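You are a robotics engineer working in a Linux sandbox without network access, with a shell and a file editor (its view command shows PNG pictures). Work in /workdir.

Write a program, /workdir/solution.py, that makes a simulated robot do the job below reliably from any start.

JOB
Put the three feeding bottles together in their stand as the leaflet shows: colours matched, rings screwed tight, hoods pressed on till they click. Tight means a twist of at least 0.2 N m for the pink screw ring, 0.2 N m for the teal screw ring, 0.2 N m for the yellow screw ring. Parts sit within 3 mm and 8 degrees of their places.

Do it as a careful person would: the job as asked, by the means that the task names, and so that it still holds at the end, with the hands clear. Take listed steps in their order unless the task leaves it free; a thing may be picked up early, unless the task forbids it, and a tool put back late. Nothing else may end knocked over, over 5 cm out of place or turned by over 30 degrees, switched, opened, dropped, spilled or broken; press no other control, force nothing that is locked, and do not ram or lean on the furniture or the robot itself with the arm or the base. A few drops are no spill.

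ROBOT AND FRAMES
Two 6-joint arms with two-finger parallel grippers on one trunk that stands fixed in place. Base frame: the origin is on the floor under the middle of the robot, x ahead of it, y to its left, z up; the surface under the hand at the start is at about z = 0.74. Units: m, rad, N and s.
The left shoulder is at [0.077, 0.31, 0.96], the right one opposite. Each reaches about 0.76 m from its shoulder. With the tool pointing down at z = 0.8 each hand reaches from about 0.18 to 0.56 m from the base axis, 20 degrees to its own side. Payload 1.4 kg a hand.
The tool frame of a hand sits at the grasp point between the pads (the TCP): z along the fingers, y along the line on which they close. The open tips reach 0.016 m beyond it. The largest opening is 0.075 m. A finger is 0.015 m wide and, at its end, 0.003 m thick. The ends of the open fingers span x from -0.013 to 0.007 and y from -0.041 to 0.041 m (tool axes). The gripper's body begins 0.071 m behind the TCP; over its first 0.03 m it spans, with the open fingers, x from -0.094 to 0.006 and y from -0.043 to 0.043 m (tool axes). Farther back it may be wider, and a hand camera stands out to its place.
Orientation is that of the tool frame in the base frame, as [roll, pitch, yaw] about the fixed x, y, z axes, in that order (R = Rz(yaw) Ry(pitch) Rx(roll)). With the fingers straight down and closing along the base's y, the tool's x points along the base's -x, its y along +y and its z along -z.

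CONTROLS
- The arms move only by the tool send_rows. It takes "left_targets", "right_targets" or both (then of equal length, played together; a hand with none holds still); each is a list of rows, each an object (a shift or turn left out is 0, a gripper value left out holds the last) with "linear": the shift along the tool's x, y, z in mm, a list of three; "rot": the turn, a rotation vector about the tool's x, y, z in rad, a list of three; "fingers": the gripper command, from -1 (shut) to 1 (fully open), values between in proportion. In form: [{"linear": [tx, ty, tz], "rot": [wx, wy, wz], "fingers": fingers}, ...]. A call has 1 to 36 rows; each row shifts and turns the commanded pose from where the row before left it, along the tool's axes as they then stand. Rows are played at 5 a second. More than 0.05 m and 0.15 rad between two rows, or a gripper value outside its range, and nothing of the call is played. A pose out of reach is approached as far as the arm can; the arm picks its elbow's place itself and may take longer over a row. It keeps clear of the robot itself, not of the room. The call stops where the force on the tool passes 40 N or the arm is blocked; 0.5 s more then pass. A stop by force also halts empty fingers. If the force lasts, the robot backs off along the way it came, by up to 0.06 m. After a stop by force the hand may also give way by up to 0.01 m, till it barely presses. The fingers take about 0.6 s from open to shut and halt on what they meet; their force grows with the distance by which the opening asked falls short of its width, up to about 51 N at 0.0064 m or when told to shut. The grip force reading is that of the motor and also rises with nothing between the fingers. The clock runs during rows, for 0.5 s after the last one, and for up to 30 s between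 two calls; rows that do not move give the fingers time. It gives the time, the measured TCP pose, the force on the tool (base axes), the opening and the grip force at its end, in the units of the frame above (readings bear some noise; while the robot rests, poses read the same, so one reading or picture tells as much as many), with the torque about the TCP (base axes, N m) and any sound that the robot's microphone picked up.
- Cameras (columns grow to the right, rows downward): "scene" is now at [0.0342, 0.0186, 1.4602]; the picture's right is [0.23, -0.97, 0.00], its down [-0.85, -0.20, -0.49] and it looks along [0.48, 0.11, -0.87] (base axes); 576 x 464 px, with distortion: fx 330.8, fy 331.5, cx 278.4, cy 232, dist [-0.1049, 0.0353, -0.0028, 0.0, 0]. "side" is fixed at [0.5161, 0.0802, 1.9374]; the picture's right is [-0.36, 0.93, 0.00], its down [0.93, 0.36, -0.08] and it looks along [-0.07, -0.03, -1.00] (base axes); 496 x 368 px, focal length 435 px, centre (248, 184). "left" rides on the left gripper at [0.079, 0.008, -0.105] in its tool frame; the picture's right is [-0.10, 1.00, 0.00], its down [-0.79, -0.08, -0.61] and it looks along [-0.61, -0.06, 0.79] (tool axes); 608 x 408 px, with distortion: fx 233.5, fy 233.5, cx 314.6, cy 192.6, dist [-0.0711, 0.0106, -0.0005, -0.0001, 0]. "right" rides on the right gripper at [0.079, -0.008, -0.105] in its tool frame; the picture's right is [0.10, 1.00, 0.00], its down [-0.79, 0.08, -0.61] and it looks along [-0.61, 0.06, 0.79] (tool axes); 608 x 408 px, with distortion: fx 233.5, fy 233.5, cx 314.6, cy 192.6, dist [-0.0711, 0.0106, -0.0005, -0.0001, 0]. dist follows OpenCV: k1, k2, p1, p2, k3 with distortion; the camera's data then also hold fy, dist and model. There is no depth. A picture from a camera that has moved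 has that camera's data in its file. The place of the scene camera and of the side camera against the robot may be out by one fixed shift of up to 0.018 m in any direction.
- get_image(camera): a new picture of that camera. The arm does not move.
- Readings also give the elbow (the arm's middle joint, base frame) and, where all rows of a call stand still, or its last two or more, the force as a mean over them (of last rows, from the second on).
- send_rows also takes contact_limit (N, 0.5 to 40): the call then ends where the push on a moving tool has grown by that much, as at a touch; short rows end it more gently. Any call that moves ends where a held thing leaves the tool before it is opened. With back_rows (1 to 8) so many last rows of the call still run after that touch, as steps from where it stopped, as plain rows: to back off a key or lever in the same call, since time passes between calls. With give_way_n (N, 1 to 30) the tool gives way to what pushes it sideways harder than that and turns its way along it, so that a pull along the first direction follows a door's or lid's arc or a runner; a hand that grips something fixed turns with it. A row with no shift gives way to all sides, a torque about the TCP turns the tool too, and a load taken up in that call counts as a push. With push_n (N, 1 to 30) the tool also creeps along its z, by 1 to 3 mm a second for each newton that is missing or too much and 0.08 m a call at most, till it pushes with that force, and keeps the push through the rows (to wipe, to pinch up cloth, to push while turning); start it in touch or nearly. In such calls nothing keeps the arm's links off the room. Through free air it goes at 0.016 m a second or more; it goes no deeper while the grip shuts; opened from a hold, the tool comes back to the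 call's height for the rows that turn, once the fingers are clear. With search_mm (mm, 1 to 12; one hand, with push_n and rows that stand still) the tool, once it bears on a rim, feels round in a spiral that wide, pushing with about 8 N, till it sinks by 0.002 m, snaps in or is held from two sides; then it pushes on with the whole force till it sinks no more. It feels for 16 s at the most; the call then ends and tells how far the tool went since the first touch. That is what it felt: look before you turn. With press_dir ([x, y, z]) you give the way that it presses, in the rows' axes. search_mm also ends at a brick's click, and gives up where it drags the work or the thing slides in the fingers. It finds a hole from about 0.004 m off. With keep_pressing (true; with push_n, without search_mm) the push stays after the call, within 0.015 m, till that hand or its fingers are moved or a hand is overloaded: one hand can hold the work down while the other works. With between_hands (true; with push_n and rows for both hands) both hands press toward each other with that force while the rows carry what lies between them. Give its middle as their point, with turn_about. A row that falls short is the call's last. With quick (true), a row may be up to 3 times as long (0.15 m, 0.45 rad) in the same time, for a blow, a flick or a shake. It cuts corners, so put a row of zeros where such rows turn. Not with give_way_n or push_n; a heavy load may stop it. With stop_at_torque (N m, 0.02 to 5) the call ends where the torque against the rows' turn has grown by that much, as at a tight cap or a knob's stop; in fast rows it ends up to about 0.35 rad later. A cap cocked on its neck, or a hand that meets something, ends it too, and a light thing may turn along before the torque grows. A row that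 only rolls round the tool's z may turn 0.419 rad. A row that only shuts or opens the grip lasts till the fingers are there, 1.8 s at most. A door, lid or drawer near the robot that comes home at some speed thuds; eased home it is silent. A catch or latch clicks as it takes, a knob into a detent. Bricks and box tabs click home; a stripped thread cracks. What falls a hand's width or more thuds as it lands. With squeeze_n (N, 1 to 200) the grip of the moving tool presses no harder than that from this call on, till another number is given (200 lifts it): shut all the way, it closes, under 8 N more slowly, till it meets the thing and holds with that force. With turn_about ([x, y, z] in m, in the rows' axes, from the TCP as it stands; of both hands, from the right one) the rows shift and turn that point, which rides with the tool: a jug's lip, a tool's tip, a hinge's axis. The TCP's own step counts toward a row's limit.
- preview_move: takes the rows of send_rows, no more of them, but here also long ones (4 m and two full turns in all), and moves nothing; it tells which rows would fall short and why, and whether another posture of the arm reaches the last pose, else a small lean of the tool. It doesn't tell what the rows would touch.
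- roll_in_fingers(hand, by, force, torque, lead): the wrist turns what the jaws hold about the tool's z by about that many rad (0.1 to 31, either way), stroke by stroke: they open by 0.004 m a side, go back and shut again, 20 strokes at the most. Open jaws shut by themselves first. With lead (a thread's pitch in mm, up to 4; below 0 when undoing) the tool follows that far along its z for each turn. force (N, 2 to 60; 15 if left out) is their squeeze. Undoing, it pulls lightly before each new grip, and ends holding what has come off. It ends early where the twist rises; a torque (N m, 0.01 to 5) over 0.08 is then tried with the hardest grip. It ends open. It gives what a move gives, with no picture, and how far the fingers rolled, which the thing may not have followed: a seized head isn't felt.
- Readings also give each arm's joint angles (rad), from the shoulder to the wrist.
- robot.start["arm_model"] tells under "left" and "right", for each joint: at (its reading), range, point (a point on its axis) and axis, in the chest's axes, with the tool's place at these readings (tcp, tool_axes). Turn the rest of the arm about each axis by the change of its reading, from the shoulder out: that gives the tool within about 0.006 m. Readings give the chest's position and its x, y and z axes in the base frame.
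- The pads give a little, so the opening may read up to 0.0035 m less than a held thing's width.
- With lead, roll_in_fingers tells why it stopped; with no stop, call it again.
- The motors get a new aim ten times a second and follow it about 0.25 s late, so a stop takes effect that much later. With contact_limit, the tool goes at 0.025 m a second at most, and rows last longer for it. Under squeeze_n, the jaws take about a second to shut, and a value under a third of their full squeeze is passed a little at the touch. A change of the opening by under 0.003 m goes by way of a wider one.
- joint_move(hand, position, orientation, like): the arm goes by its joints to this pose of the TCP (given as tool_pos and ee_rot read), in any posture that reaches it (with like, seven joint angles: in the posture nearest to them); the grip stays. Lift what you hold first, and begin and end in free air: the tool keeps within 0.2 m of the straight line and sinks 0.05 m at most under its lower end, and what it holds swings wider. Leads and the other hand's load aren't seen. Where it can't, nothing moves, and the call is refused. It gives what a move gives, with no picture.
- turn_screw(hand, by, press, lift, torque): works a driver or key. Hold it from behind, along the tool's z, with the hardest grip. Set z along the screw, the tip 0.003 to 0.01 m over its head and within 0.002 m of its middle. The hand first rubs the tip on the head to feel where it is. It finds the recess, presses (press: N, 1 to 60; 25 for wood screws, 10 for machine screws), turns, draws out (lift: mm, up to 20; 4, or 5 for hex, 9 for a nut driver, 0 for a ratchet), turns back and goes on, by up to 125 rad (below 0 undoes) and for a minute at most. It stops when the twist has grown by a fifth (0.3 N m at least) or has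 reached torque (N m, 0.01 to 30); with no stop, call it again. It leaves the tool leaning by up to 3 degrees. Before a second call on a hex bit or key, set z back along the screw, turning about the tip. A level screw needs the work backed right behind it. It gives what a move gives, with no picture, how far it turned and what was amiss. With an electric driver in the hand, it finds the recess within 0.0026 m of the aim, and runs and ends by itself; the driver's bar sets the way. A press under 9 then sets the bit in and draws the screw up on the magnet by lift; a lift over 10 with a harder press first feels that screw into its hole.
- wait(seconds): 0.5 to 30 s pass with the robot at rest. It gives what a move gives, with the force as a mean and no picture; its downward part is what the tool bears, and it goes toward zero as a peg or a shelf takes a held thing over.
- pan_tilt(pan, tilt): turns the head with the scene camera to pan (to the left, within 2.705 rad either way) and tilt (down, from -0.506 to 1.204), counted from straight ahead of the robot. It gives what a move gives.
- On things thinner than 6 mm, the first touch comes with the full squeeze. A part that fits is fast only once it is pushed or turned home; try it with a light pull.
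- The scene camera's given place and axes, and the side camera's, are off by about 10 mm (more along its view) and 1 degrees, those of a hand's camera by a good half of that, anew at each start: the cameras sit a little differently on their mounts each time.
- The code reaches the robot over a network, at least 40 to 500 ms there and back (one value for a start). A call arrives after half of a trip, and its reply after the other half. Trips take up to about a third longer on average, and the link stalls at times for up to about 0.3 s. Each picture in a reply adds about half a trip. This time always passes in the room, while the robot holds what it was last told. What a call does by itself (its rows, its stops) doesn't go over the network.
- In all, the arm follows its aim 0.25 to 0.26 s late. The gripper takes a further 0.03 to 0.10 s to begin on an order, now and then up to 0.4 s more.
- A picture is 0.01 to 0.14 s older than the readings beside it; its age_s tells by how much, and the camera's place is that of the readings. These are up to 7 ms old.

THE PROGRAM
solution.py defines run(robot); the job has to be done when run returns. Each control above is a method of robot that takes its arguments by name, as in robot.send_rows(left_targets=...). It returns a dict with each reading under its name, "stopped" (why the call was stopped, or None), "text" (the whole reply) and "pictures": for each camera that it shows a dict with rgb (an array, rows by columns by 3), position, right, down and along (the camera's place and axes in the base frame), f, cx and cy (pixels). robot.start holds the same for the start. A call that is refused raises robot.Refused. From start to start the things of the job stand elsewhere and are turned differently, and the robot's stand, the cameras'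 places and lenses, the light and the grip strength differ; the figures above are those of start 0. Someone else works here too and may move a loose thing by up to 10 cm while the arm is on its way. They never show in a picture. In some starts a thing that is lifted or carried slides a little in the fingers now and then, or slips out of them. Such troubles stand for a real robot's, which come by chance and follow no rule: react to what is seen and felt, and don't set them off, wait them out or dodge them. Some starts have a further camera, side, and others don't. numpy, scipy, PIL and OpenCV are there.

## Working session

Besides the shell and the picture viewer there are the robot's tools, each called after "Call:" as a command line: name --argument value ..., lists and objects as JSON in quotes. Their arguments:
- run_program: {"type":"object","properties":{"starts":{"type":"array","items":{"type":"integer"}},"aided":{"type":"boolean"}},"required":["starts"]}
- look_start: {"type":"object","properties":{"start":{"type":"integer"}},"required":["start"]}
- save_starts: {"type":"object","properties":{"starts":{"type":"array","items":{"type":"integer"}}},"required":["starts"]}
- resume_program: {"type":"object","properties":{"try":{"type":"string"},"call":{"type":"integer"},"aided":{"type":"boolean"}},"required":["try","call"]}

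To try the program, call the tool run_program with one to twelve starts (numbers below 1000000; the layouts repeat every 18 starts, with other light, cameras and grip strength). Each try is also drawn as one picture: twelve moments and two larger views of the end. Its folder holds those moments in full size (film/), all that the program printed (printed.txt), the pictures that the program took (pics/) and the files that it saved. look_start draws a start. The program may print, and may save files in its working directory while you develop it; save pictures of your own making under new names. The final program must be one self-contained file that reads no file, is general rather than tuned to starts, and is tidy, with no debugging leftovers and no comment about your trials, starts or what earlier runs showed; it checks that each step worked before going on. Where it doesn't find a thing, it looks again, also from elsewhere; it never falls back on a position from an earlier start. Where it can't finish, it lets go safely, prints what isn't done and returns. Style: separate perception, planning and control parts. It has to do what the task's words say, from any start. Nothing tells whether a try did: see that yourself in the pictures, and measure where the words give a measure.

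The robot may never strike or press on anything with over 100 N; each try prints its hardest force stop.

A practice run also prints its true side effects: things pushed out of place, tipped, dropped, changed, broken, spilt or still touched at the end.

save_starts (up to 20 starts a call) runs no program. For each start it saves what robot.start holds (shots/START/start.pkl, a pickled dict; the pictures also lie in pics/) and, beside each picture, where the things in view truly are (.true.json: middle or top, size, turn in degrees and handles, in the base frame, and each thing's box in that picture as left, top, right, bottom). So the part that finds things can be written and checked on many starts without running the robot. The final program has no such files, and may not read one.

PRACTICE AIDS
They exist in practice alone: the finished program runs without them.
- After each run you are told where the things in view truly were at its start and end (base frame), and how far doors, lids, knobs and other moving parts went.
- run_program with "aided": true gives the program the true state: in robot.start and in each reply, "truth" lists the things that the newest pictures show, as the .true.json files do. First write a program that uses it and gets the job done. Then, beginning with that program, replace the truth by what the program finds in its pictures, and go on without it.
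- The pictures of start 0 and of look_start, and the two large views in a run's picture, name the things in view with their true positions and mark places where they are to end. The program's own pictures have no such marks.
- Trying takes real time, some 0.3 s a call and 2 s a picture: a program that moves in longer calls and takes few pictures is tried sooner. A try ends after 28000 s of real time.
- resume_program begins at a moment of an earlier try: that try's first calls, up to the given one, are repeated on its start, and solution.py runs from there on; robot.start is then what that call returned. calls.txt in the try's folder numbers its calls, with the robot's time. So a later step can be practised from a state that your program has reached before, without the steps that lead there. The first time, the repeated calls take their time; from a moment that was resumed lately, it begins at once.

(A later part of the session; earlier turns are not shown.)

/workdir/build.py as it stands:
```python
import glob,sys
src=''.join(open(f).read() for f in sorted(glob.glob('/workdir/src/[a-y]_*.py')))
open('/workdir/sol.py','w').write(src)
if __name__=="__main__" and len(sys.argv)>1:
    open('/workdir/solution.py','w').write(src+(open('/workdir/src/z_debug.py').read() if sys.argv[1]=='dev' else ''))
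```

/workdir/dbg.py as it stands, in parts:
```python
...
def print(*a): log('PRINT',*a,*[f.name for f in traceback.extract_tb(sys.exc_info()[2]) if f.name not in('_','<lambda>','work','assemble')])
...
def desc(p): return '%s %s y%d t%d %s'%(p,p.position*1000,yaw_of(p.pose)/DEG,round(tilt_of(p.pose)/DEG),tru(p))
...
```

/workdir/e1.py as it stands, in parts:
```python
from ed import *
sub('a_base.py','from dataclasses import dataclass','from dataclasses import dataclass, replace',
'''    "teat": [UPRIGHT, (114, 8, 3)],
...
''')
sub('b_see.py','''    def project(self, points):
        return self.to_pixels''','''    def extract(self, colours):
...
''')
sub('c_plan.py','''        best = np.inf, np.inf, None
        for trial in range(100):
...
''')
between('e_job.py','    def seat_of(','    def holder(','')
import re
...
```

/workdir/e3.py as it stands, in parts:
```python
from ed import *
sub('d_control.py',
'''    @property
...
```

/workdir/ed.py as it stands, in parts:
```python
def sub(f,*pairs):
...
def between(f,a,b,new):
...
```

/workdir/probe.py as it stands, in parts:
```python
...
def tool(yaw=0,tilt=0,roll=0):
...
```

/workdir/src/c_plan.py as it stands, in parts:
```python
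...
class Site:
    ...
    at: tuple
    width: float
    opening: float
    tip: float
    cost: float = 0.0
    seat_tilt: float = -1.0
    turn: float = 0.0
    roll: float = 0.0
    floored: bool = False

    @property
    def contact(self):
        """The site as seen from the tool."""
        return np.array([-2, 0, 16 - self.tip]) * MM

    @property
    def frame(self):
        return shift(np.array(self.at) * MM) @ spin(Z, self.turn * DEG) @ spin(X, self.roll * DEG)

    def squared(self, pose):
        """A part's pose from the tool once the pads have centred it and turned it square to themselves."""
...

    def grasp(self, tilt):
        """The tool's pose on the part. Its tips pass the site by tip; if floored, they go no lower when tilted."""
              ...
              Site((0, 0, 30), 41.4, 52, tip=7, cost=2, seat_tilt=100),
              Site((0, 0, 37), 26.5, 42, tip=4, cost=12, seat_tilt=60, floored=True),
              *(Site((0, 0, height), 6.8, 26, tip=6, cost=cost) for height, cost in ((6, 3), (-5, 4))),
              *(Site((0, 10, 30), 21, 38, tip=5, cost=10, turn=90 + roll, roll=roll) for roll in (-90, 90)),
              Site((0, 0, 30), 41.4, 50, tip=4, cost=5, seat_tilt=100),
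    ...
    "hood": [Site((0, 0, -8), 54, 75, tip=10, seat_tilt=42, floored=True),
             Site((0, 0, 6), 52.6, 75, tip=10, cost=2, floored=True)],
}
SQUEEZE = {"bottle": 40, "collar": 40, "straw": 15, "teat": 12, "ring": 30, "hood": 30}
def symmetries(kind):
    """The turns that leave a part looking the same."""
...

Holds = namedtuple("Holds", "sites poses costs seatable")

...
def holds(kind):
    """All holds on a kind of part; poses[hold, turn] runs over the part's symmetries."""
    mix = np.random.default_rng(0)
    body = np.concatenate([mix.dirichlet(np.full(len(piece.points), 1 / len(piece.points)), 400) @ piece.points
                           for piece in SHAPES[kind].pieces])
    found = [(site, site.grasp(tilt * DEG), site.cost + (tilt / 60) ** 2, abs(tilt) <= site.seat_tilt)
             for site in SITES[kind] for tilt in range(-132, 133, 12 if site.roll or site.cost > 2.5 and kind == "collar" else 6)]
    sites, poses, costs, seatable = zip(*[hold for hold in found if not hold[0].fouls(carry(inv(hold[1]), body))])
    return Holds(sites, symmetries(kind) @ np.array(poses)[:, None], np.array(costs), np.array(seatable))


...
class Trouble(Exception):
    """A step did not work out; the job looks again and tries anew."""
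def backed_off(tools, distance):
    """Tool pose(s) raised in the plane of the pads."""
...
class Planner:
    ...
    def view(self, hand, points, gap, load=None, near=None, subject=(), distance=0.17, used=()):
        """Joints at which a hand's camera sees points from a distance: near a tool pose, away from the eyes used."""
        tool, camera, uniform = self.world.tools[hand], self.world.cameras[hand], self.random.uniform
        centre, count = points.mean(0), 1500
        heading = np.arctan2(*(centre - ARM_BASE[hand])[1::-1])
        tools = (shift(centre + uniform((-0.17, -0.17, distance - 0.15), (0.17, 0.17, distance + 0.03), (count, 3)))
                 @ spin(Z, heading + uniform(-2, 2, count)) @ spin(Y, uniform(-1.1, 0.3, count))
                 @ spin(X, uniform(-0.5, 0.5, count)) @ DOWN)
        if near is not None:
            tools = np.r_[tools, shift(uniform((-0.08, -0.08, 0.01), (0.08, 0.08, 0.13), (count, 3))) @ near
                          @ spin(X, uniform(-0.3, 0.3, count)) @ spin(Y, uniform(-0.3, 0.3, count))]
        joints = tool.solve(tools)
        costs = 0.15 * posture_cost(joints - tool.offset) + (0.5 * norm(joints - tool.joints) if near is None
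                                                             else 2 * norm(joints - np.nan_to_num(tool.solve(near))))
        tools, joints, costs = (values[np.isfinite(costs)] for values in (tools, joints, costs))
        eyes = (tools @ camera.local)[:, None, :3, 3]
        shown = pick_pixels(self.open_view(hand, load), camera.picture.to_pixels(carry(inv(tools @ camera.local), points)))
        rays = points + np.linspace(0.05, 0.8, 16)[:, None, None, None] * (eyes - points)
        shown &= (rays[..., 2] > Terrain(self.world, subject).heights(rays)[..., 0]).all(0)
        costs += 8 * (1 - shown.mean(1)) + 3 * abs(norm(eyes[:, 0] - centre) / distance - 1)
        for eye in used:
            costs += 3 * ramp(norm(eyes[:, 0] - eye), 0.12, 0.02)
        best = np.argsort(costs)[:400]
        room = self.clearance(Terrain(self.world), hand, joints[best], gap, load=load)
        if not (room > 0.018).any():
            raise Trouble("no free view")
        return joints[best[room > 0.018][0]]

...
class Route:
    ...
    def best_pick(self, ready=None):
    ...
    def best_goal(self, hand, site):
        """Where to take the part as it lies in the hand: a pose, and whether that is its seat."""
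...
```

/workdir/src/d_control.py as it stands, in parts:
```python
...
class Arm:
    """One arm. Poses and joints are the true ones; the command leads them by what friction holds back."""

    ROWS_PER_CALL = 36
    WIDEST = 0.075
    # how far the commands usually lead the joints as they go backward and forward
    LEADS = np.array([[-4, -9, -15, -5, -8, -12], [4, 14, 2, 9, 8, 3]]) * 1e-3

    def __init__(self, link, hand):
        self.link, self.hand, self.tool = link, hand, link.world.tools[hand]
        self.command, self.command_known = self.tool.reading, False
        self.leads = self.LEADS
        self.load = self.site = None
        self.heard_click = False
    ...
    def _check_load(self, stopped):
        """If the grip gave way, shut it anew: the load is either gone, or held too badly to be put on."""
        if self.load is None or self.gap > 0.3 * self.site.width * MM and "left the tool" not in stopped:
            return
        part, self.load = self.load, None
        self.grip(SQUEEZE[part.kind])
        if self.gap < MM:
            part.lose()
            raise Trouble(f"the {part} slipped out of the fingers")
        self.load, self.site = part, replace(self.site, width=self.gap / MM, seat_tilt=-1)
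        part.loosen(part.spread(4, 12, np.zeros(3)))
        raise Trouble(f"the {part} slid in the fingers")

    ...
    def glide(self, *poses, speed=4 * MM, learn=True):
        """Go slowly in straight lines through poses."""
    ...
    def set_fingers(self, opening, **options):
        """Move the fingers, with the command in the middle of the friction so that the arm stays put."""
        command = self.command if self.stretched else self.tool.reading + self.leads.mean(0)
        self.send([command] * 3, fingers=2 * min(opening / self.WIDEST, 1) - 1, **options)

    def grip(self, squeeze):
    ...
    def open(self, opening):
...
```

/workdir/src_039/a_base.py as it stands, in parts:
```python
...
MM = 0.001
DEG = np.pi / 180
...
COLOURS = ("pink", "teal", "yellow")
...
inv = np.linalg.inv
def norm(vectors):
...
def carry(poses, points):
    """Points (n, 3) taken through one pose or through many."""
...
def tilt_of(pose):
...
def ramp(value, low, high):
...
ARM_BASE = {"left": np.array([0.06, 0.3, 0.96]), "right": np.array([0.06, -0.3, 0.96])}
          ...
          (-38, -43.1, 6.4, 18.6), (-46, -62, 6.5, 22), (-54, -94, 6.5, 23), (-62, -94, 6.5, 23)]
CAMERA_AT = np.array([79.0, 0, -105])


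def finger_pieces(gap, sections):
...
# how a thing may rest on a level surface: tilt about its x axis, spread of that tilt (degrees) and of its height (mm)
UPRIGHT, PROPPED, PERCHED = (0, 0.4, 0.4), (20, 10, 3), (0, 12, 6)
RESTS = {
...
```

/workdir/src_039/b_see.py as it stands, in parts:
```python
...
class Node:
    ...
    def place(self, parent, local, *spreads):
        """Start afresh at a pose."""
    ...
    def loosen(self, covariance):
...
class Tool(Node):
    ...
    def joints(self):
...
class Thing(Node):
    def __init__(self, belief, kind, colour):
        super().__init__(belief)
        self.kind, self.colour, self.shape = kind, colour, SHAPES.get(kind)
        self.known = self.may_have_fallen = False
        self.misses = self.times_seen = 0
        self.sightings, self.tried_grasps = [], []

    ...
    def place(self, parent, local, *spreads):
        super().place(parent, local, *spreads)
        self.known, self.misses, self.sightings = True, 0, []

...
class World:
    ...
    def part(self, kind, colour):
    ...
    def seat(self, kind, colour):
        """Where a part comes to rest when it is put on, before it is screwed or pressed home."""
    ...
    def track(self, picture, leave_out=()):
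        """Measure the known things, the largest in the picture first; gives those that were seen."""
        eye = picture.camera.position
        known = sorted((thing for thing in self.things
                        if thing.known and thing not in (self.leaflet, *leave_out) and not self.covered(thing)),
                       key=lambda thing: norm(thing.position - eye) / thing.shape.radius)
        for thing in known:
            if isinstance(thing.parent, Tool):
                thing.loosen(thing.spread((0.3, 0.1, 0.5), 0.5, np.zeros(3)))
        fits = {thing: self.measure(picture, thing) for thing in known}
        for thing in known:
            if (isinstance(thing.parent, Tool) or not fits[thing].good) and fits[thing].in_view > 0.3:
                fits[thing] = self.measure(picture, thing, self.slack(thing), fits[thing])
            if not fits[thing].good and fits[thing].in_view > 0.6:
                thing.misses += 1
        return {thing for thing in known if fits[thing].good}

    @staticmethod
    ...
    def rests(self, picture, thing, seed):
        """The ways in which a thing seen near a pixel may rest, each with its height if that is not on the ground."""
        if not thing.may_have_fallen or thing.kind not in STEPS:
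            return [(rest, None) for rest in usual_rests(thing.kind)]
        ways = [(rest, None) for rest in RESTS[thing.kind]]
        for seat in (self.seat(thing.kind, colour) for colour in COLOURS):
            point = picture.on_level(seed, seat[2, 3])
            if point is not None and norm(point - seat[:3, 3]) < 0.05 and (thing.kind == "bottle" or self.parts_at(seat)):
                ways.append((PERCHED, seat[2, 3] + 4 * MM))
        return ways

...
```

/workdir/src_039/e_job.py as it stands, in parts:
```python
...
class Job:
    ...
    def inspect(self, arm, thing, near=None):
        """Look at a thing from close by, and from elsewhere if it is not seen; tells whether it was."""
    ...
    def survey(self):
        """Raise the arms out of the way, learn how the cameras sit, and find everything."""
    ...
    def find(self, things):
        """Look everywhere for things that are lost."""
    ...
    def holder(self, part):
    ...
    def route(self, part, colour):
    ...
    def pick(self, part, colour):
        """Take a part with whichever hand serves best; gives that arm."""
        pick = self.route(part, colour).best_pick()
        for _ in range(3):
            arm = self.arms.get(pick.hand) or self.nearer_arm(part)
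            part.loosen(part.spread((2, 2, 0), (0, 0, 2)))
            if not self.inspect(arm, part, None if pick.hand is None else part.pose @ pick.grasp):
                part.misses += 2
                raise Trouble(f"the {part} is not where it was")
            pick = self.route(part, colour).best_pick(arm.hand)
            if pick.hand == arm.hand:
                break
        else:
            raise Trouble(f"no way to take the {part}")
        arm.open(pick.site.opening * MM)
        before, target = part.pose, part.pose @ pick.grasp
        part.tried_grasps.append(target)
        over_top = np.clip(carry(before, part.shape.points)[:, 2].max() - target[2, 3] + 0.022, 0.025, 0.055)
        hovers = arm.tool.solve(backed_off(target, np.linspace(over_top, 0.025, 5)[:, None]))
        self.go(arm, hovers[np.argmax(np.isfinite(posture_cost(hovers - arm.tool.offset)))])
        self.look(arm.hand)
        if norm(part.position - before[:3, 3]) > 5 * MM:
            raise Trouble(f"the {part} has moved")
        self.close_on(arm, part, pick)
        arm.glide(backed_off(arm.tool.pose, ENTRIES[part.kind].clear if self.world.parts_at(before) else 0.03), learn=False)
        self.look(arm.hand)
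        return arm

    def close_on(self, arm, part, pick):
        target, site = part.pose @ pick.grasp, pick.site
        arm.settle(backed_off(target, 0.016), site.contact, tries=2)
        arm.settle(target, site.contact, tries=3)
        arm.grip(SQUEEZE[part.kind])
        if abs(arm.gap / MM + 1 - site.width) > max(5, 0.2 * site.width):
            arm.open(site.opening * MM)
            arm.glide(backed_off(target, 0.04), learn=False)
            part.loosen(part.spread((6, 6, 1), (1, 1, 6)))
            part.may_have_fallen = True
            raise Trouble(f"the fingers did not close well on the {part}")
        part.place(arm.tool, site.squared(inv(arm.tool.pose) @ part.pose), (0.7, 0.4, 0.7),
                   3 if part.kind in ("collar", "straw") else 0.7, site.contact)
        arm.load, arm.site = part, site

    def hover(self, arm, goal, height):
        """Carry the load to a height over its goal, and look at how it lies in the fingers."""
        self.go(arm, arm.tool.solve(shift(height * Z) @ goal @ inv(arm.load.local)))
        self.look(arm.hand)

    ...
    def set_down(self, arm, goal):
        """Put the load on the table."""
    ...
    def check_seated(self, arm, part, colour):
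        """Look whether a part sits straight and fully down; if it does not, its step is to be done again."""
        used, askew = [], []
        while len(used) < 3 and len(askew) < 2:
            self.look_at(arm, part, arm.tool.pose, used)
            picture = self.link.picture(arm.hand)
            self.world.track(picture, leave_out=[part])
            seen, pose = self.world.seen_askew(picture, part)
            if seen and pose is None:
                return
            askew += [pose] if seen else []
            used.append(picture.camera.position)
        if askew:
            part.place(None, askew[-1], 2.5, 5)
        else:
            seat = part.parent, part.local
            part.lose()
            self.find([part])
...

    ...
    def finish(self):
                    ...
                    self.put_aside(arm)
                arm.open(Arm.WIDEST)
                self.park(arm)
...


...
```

```bash
cd /workdir && python3 - <<'EOF'
from ed import *
sub('a_base.py','UPRIGHT, PROPPED, PERCHED = (0, 0.4, 0.4), (20, 10, 3), (0, 12, 6)','UPRIGHT, PROPPED, PERCHED, ACROSS = (0, 0.4, 0.4), (20, 10, 3), (0, 12, 6), (72, 10, 4)')
sub('b_see.py','''                ways.append((PERCHED, seat[2, 3] + 4 * MM))
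''','''                ways += [(PERCHED, seat[2, 3] + 4 * MM)] + [(ACROSS, seat[2, 3] + 30 * MM)] * (thing.kind == "straw")
''',
'self.known = self.may_have_fallen = False','self.known = self.may_have_fallen = self.refuted = False',
'''        self.known, self.misses, self.sightings = True, 0, []''','''        self.known, self.refuted, self.misses, self.sightings = True, False, 0, []''',
'''                thing.misses += 1
''','''                thing.misses += 1
            thing.refuted = fits[thing].support < 0.3 and fits[thing].in_view > 0.6
''')
sub('c_plan.py','''    floored: bool = False
''','''    floored: bool = False
    firmness: float = 1.0
''',
'cost=12, seat_tilt=60, floored=True)','cost=12, seat_tilt=60, floored=True, firmness=0.55)',
'cost=10, turn=90 + roll, roll=roll)','cost=10, turn=90 + roll, roll=roll, firmness=0.55)',
'tip=10, cost=2, floored=True)','tip=10, cost=2, floored=True, firmness=0.35)',
'''    found = [(site, site.grasp(tilt * DEG), site.cost + (tilt / 60) ** 2, abs(tilt) <= site.seat_tilt)
''','''    found = [(site, site.grasp(tilt * DEG), site.cost + (tilt / 60) ** 2, abs(tilt) <= site.seat_tilt)
''',
'''    return Holds(sites, symmetries(kind) @ np.array(poses)[:, None], np.array(costs), np.array(seatable))
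''','''    costs = costs + 4 * end_on(kind, carry(np.array(poses), CAMERA_AT[None] * MM)[:, 0], 37)
    return Holds(sites, symmetries(kind) @ np.array(poses)[:, None], costs, np.array(seatable))
''',
'''Holds = namedtuple(''','''def end_on(kind, eyes, degrees):
    """How nearly eyes, given in a part's frame, look along a straw, whose head then hides the way it points."""
    return (kind == "straw") * ramp(np.arccos(abs(eyes[:, 2]) / norm(eyes)) / DEG, degrees, 22)


Holds = namedtuple(''',
'''        for eye in used:
''','''        if subject and tilt_of(subject[0].pose) > 45 * DEG:
            costs += 6 * end_on(subject[0].kind, carry(inv(subject[0].pose), eyes[:, 0]), 65)
        for eye in used:
''',
'hand, joints[best], gap, load=load)','hand, joints[best], gap if load else WIDEST, load=load)')
sub('a_base.py','CAMERA_AT = np.array([79.0, 0, -105])\n','CAMERA_AT = np.array([79.0, 0, -105])\nWIDEST = 0.075\n')
sub('d_control.py','    WIDEST = 0.075\n','','self.WIDEST','WIDEST','self.grip(SQUEEZE[part.kind])','self.grip(SQUEEZE[part.kind] * self.site.firmness)')
sub('e_job.py','Arm.WIDEST','WIDEST',
'''        if norm(part.position - before[:3, 3]) > 5 * MM:
''','''        if norm(part.position - before[:3, 3]) > 5 * MM or part.refuted and len(part.tried_grasps) < 4:
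''',
'''            part.place(None, askew[-1], 2.5, 5)
''','''            part.place(None, askew[-1], 2.5, 5)
            part.may_have_fallen = part.kind == "straw"
''')
between('e_job.py','''        arm.grip(SQUEEZE[part.kind])''','''    def hover(''','''        arm.grip(SQUEEZE[part.kind] * site.firmness)
        spread = (0.7, 0.4, 0.7), 3 if part.kind in ("collar", "straw") else 0.7
        if abs(arm.gap / MM + 1 - site.width) > max(5, 0.2 * site.width):
            hard_to_get = part.kind == "straw" and (arm.stretched or site.cost > 2)
            if not (hard_to_get and 3 * MM < arm.gap < 44 * MM):
                arm.open(site.opening * MM)
                arm.glide(backed_off(target, 0.04), learn=False)
                part.loosen(part.spread((6, 6, 1), (1, 1, 12)))
                part.may_have_fallen, part.sightings = True, []
                raise Trouble(f"the fingers did not close well on the {part}")
            site, spread = replace(site, width=arm.gap / MM, seat_tilt=-1), (3, 12)
        part.place(arm.tool, site.squared(inv(arm.tool.pose) @ part.pose), *spread, site.contact)
        arm.load, arm.site = part, site

''')
EOF
cat > x3.py <<'EOF'
def _run(robot):
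    J=Job(robot);W=J.world;J.survey()
    for p in W.parts:
        if not p.known or p.kind in('bottle','collar'): continue
        c=p.colour if p.colour in COLOURS else 'teal';J.hemmed_in={p};k=J.route(p,c).best_pick()
        if k.hand and k.site.seat_tilt>0 and k.site.cost<3 and norm((p.position-ARM_BASE[k.hand])[:2])<.64: continue
        log('HARD',desc(p),'%.0f'%k.cost)
        for i in range(5):
            with open('st/%d.pkl'%_S['n'],'wb') as f: _P(f).dump(J)
            if _S['n']>230: return
            try:
                if p.misses>1 or not p.known: J.find([p])
                a=J.holder(p) or J.pick(p,c);J.set_down(a,J.route(p,c).best_goal(a.hand,a.site)[0]);J.inspect(a,p);log('OK',desc(p));break
            except Trouble as e: print(e)
EOF
echo '{"exp":"x3.py"}' > cfg.json && python3 build.py dev && (python3 mock.py 9 & python3 mock.py 15; wait) 2>&1 | tail -12
```

```text
    J.work();J.finish();print(s,'%.0fs'%(time.time()-t0),J.link.robot.n,''.join(out).replace('All three bottles are put together.','ok'))
    ~~~~~~^^
  File "/workdir/sol.py", line 2375, in work
    self.assemble(part, colour)
    ~~~~~~~~~~~~~^^^^^^^^^^^^^^
  File "/workdir/sol.py", line 2278, in assemble
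    arm = self.holder(part) or self.pick(part, colour)
                               ~~~~~~~~~^^^^^^^^^^^^^^
  File "/workdir/sol.py", line 2015, in pick
    if norm(part.position - before[:3, 3]) > 5 * MM or part.refuted and len(part.tried_grasps) < 4:
                                                       ^^^^^^^^^^^^
AttributeError: 'Thing' object has no attribute 'refuted'
```

```bash
cd /workdir && cat mock.py | head -40; grep -n "tried_grasps" mock.py tk.py dv.py
```

```text
# runs the job on an ideal kinematic robot without pictures: catches crashes and planning dead ends
import os,build,sol as S,time,sys,pickle
from dv import *
from sol import *
import tk
C0=tk.job('035_14',tk.calls('035_14','st')[0]).world.cameras
class Fake:
    class Refused(Exception): pass
    def __init__(s):
        s.T={h:link_frames(PARKED[h])[-1] for h in HANDS};s.gap={h:.075 for h in HANDS};s.start=s.read();s.n=0
    def read(s,**k):
        r=dict(stopped=None,heard='snap',clock=0)
        for h in HANDS: r.update({h+'_tool_pos':s.T[h][:3,3]+ARM_BASE[h],h+'_ee_rot':Rotation.from_matrix(s.T[h][:3,:3]).as_euler('xyz'),h+'_finger_gap':s.gap[h],h+'_force':[0,0,0],h+'_joint angles':[0]*7})
        return r
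    def joint_move(s,**k): return s.read()
def send(a,C,fingers=None,**k):
    R=a.link.robot;C=np.array(C);assert np.isfinite(C).all();R.n+=1
    over=np.maximum(C-JOINT_HIGH,JOINT_LOW-C).max()
    if over>0.004: out.append('clip%d'%(over*1000))
    a.command=np.clip(C[-1],JOINT_LOW,JOINT_HIGH);q=a.tool.reading
    for c in np.clip(C,JOINT_LOW,JOINT_HIGH): q=np.clip(q,c-Arm.LEADS[1],c-Arm.LEADS[0])
    R.T[a.hand]=link_frames(q)[-1]
    if fingers is not None: R.gap[a.hand]=(fingers+1)/2*.075 if fingers>-1 else R.w
    a.heard_click=True;a.link.call('joint_move')
    return 'torque' if 'stop_at_torque' in k and J.turned[R.c]>490*DEG else None
Arm.send=send;S.yielding0=yielding
o_push=Arm.push
Arm.push=lambda a,P,F,x,**k:o_push(a,P,0*np.array(F),x,**k)
def w(name,f):
    o=getattr(Job,name);setattr(Job,name,lambda s,*a,**k:(f(s,*a),o(s,*a,**k))[1])
w('close_on',lambda s,arm,p,k:(setattr(s.link.robot,'w',k.site.width*MM),out.append(arm.hand[0].upper()+('(%d)'%SITES[p.kind].index(k.site) if k.site.cost>=2 else ''))))
w('grip_to_turn',lambda s,p,*a:(setattr(s.link.robot,'w',.056),setattr(s.link.robot,'c',p.colour)))
o_g=Job.grip_to_turn
def g(s,p,a,pr):
    r=o_g(s,p,a,pr);out.append('.' if pr!=FIRM_PRESS else 'N%d%s%d'%(r[2].press,'-+'[int(r[2].side@s.world.stand.pose[:3,1]>0)],r[2].angle/DEG));return r
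Job.grip_to_turn=g
w('prepare',lambda s,k,c:out.append('|'+k[:2]+' ' if len(c)==3 else ' '))
Job.survey=lambda s:None;Job.look=lambda s,*a:set(s.world.things);Link.picture=lambda s,c:s.world.cameras[c].picture
World.track=lambda s,*a,**k:set(s.things);World.seen_askew=lambda *a:(True,None);World.find_turn=lambda *a:True
S.print=lambda *a:out.append(' <%s> '%a[0])
mock.py:51:    for t in W.things: t.tried_grasps=[];t.may_have_fallen=False;t.misses=0;t.times_seen=3
```

```bash
cd /workdir && sed -i 's/t.tried_grasps=\[\];t.may/t.refuted=False;t.tried_grasps=[];t.may/' mock.py && (python3 mock.py 9 & sleep 1; python3 mock.py 15; wait) 2>&1 | tail -12; python3 build.py dev
```

```text
15 61s 392 |bo L L L|co L L L(5)|st R(1) L R(10)R|te L R R(1)L|ri L...N26-43 R...N21-42 RL...N26-43|ho L R L|ha    <ok> 
9 75s 467 |bo L L L|co L L L(7)|st R R(8)L R(6)R|te L R R|ri L....N18-42 R...[room 6 3 13]...N10-42 L(1).....N16-42|ho RL RL R(1)R|ha    <ok> 
```

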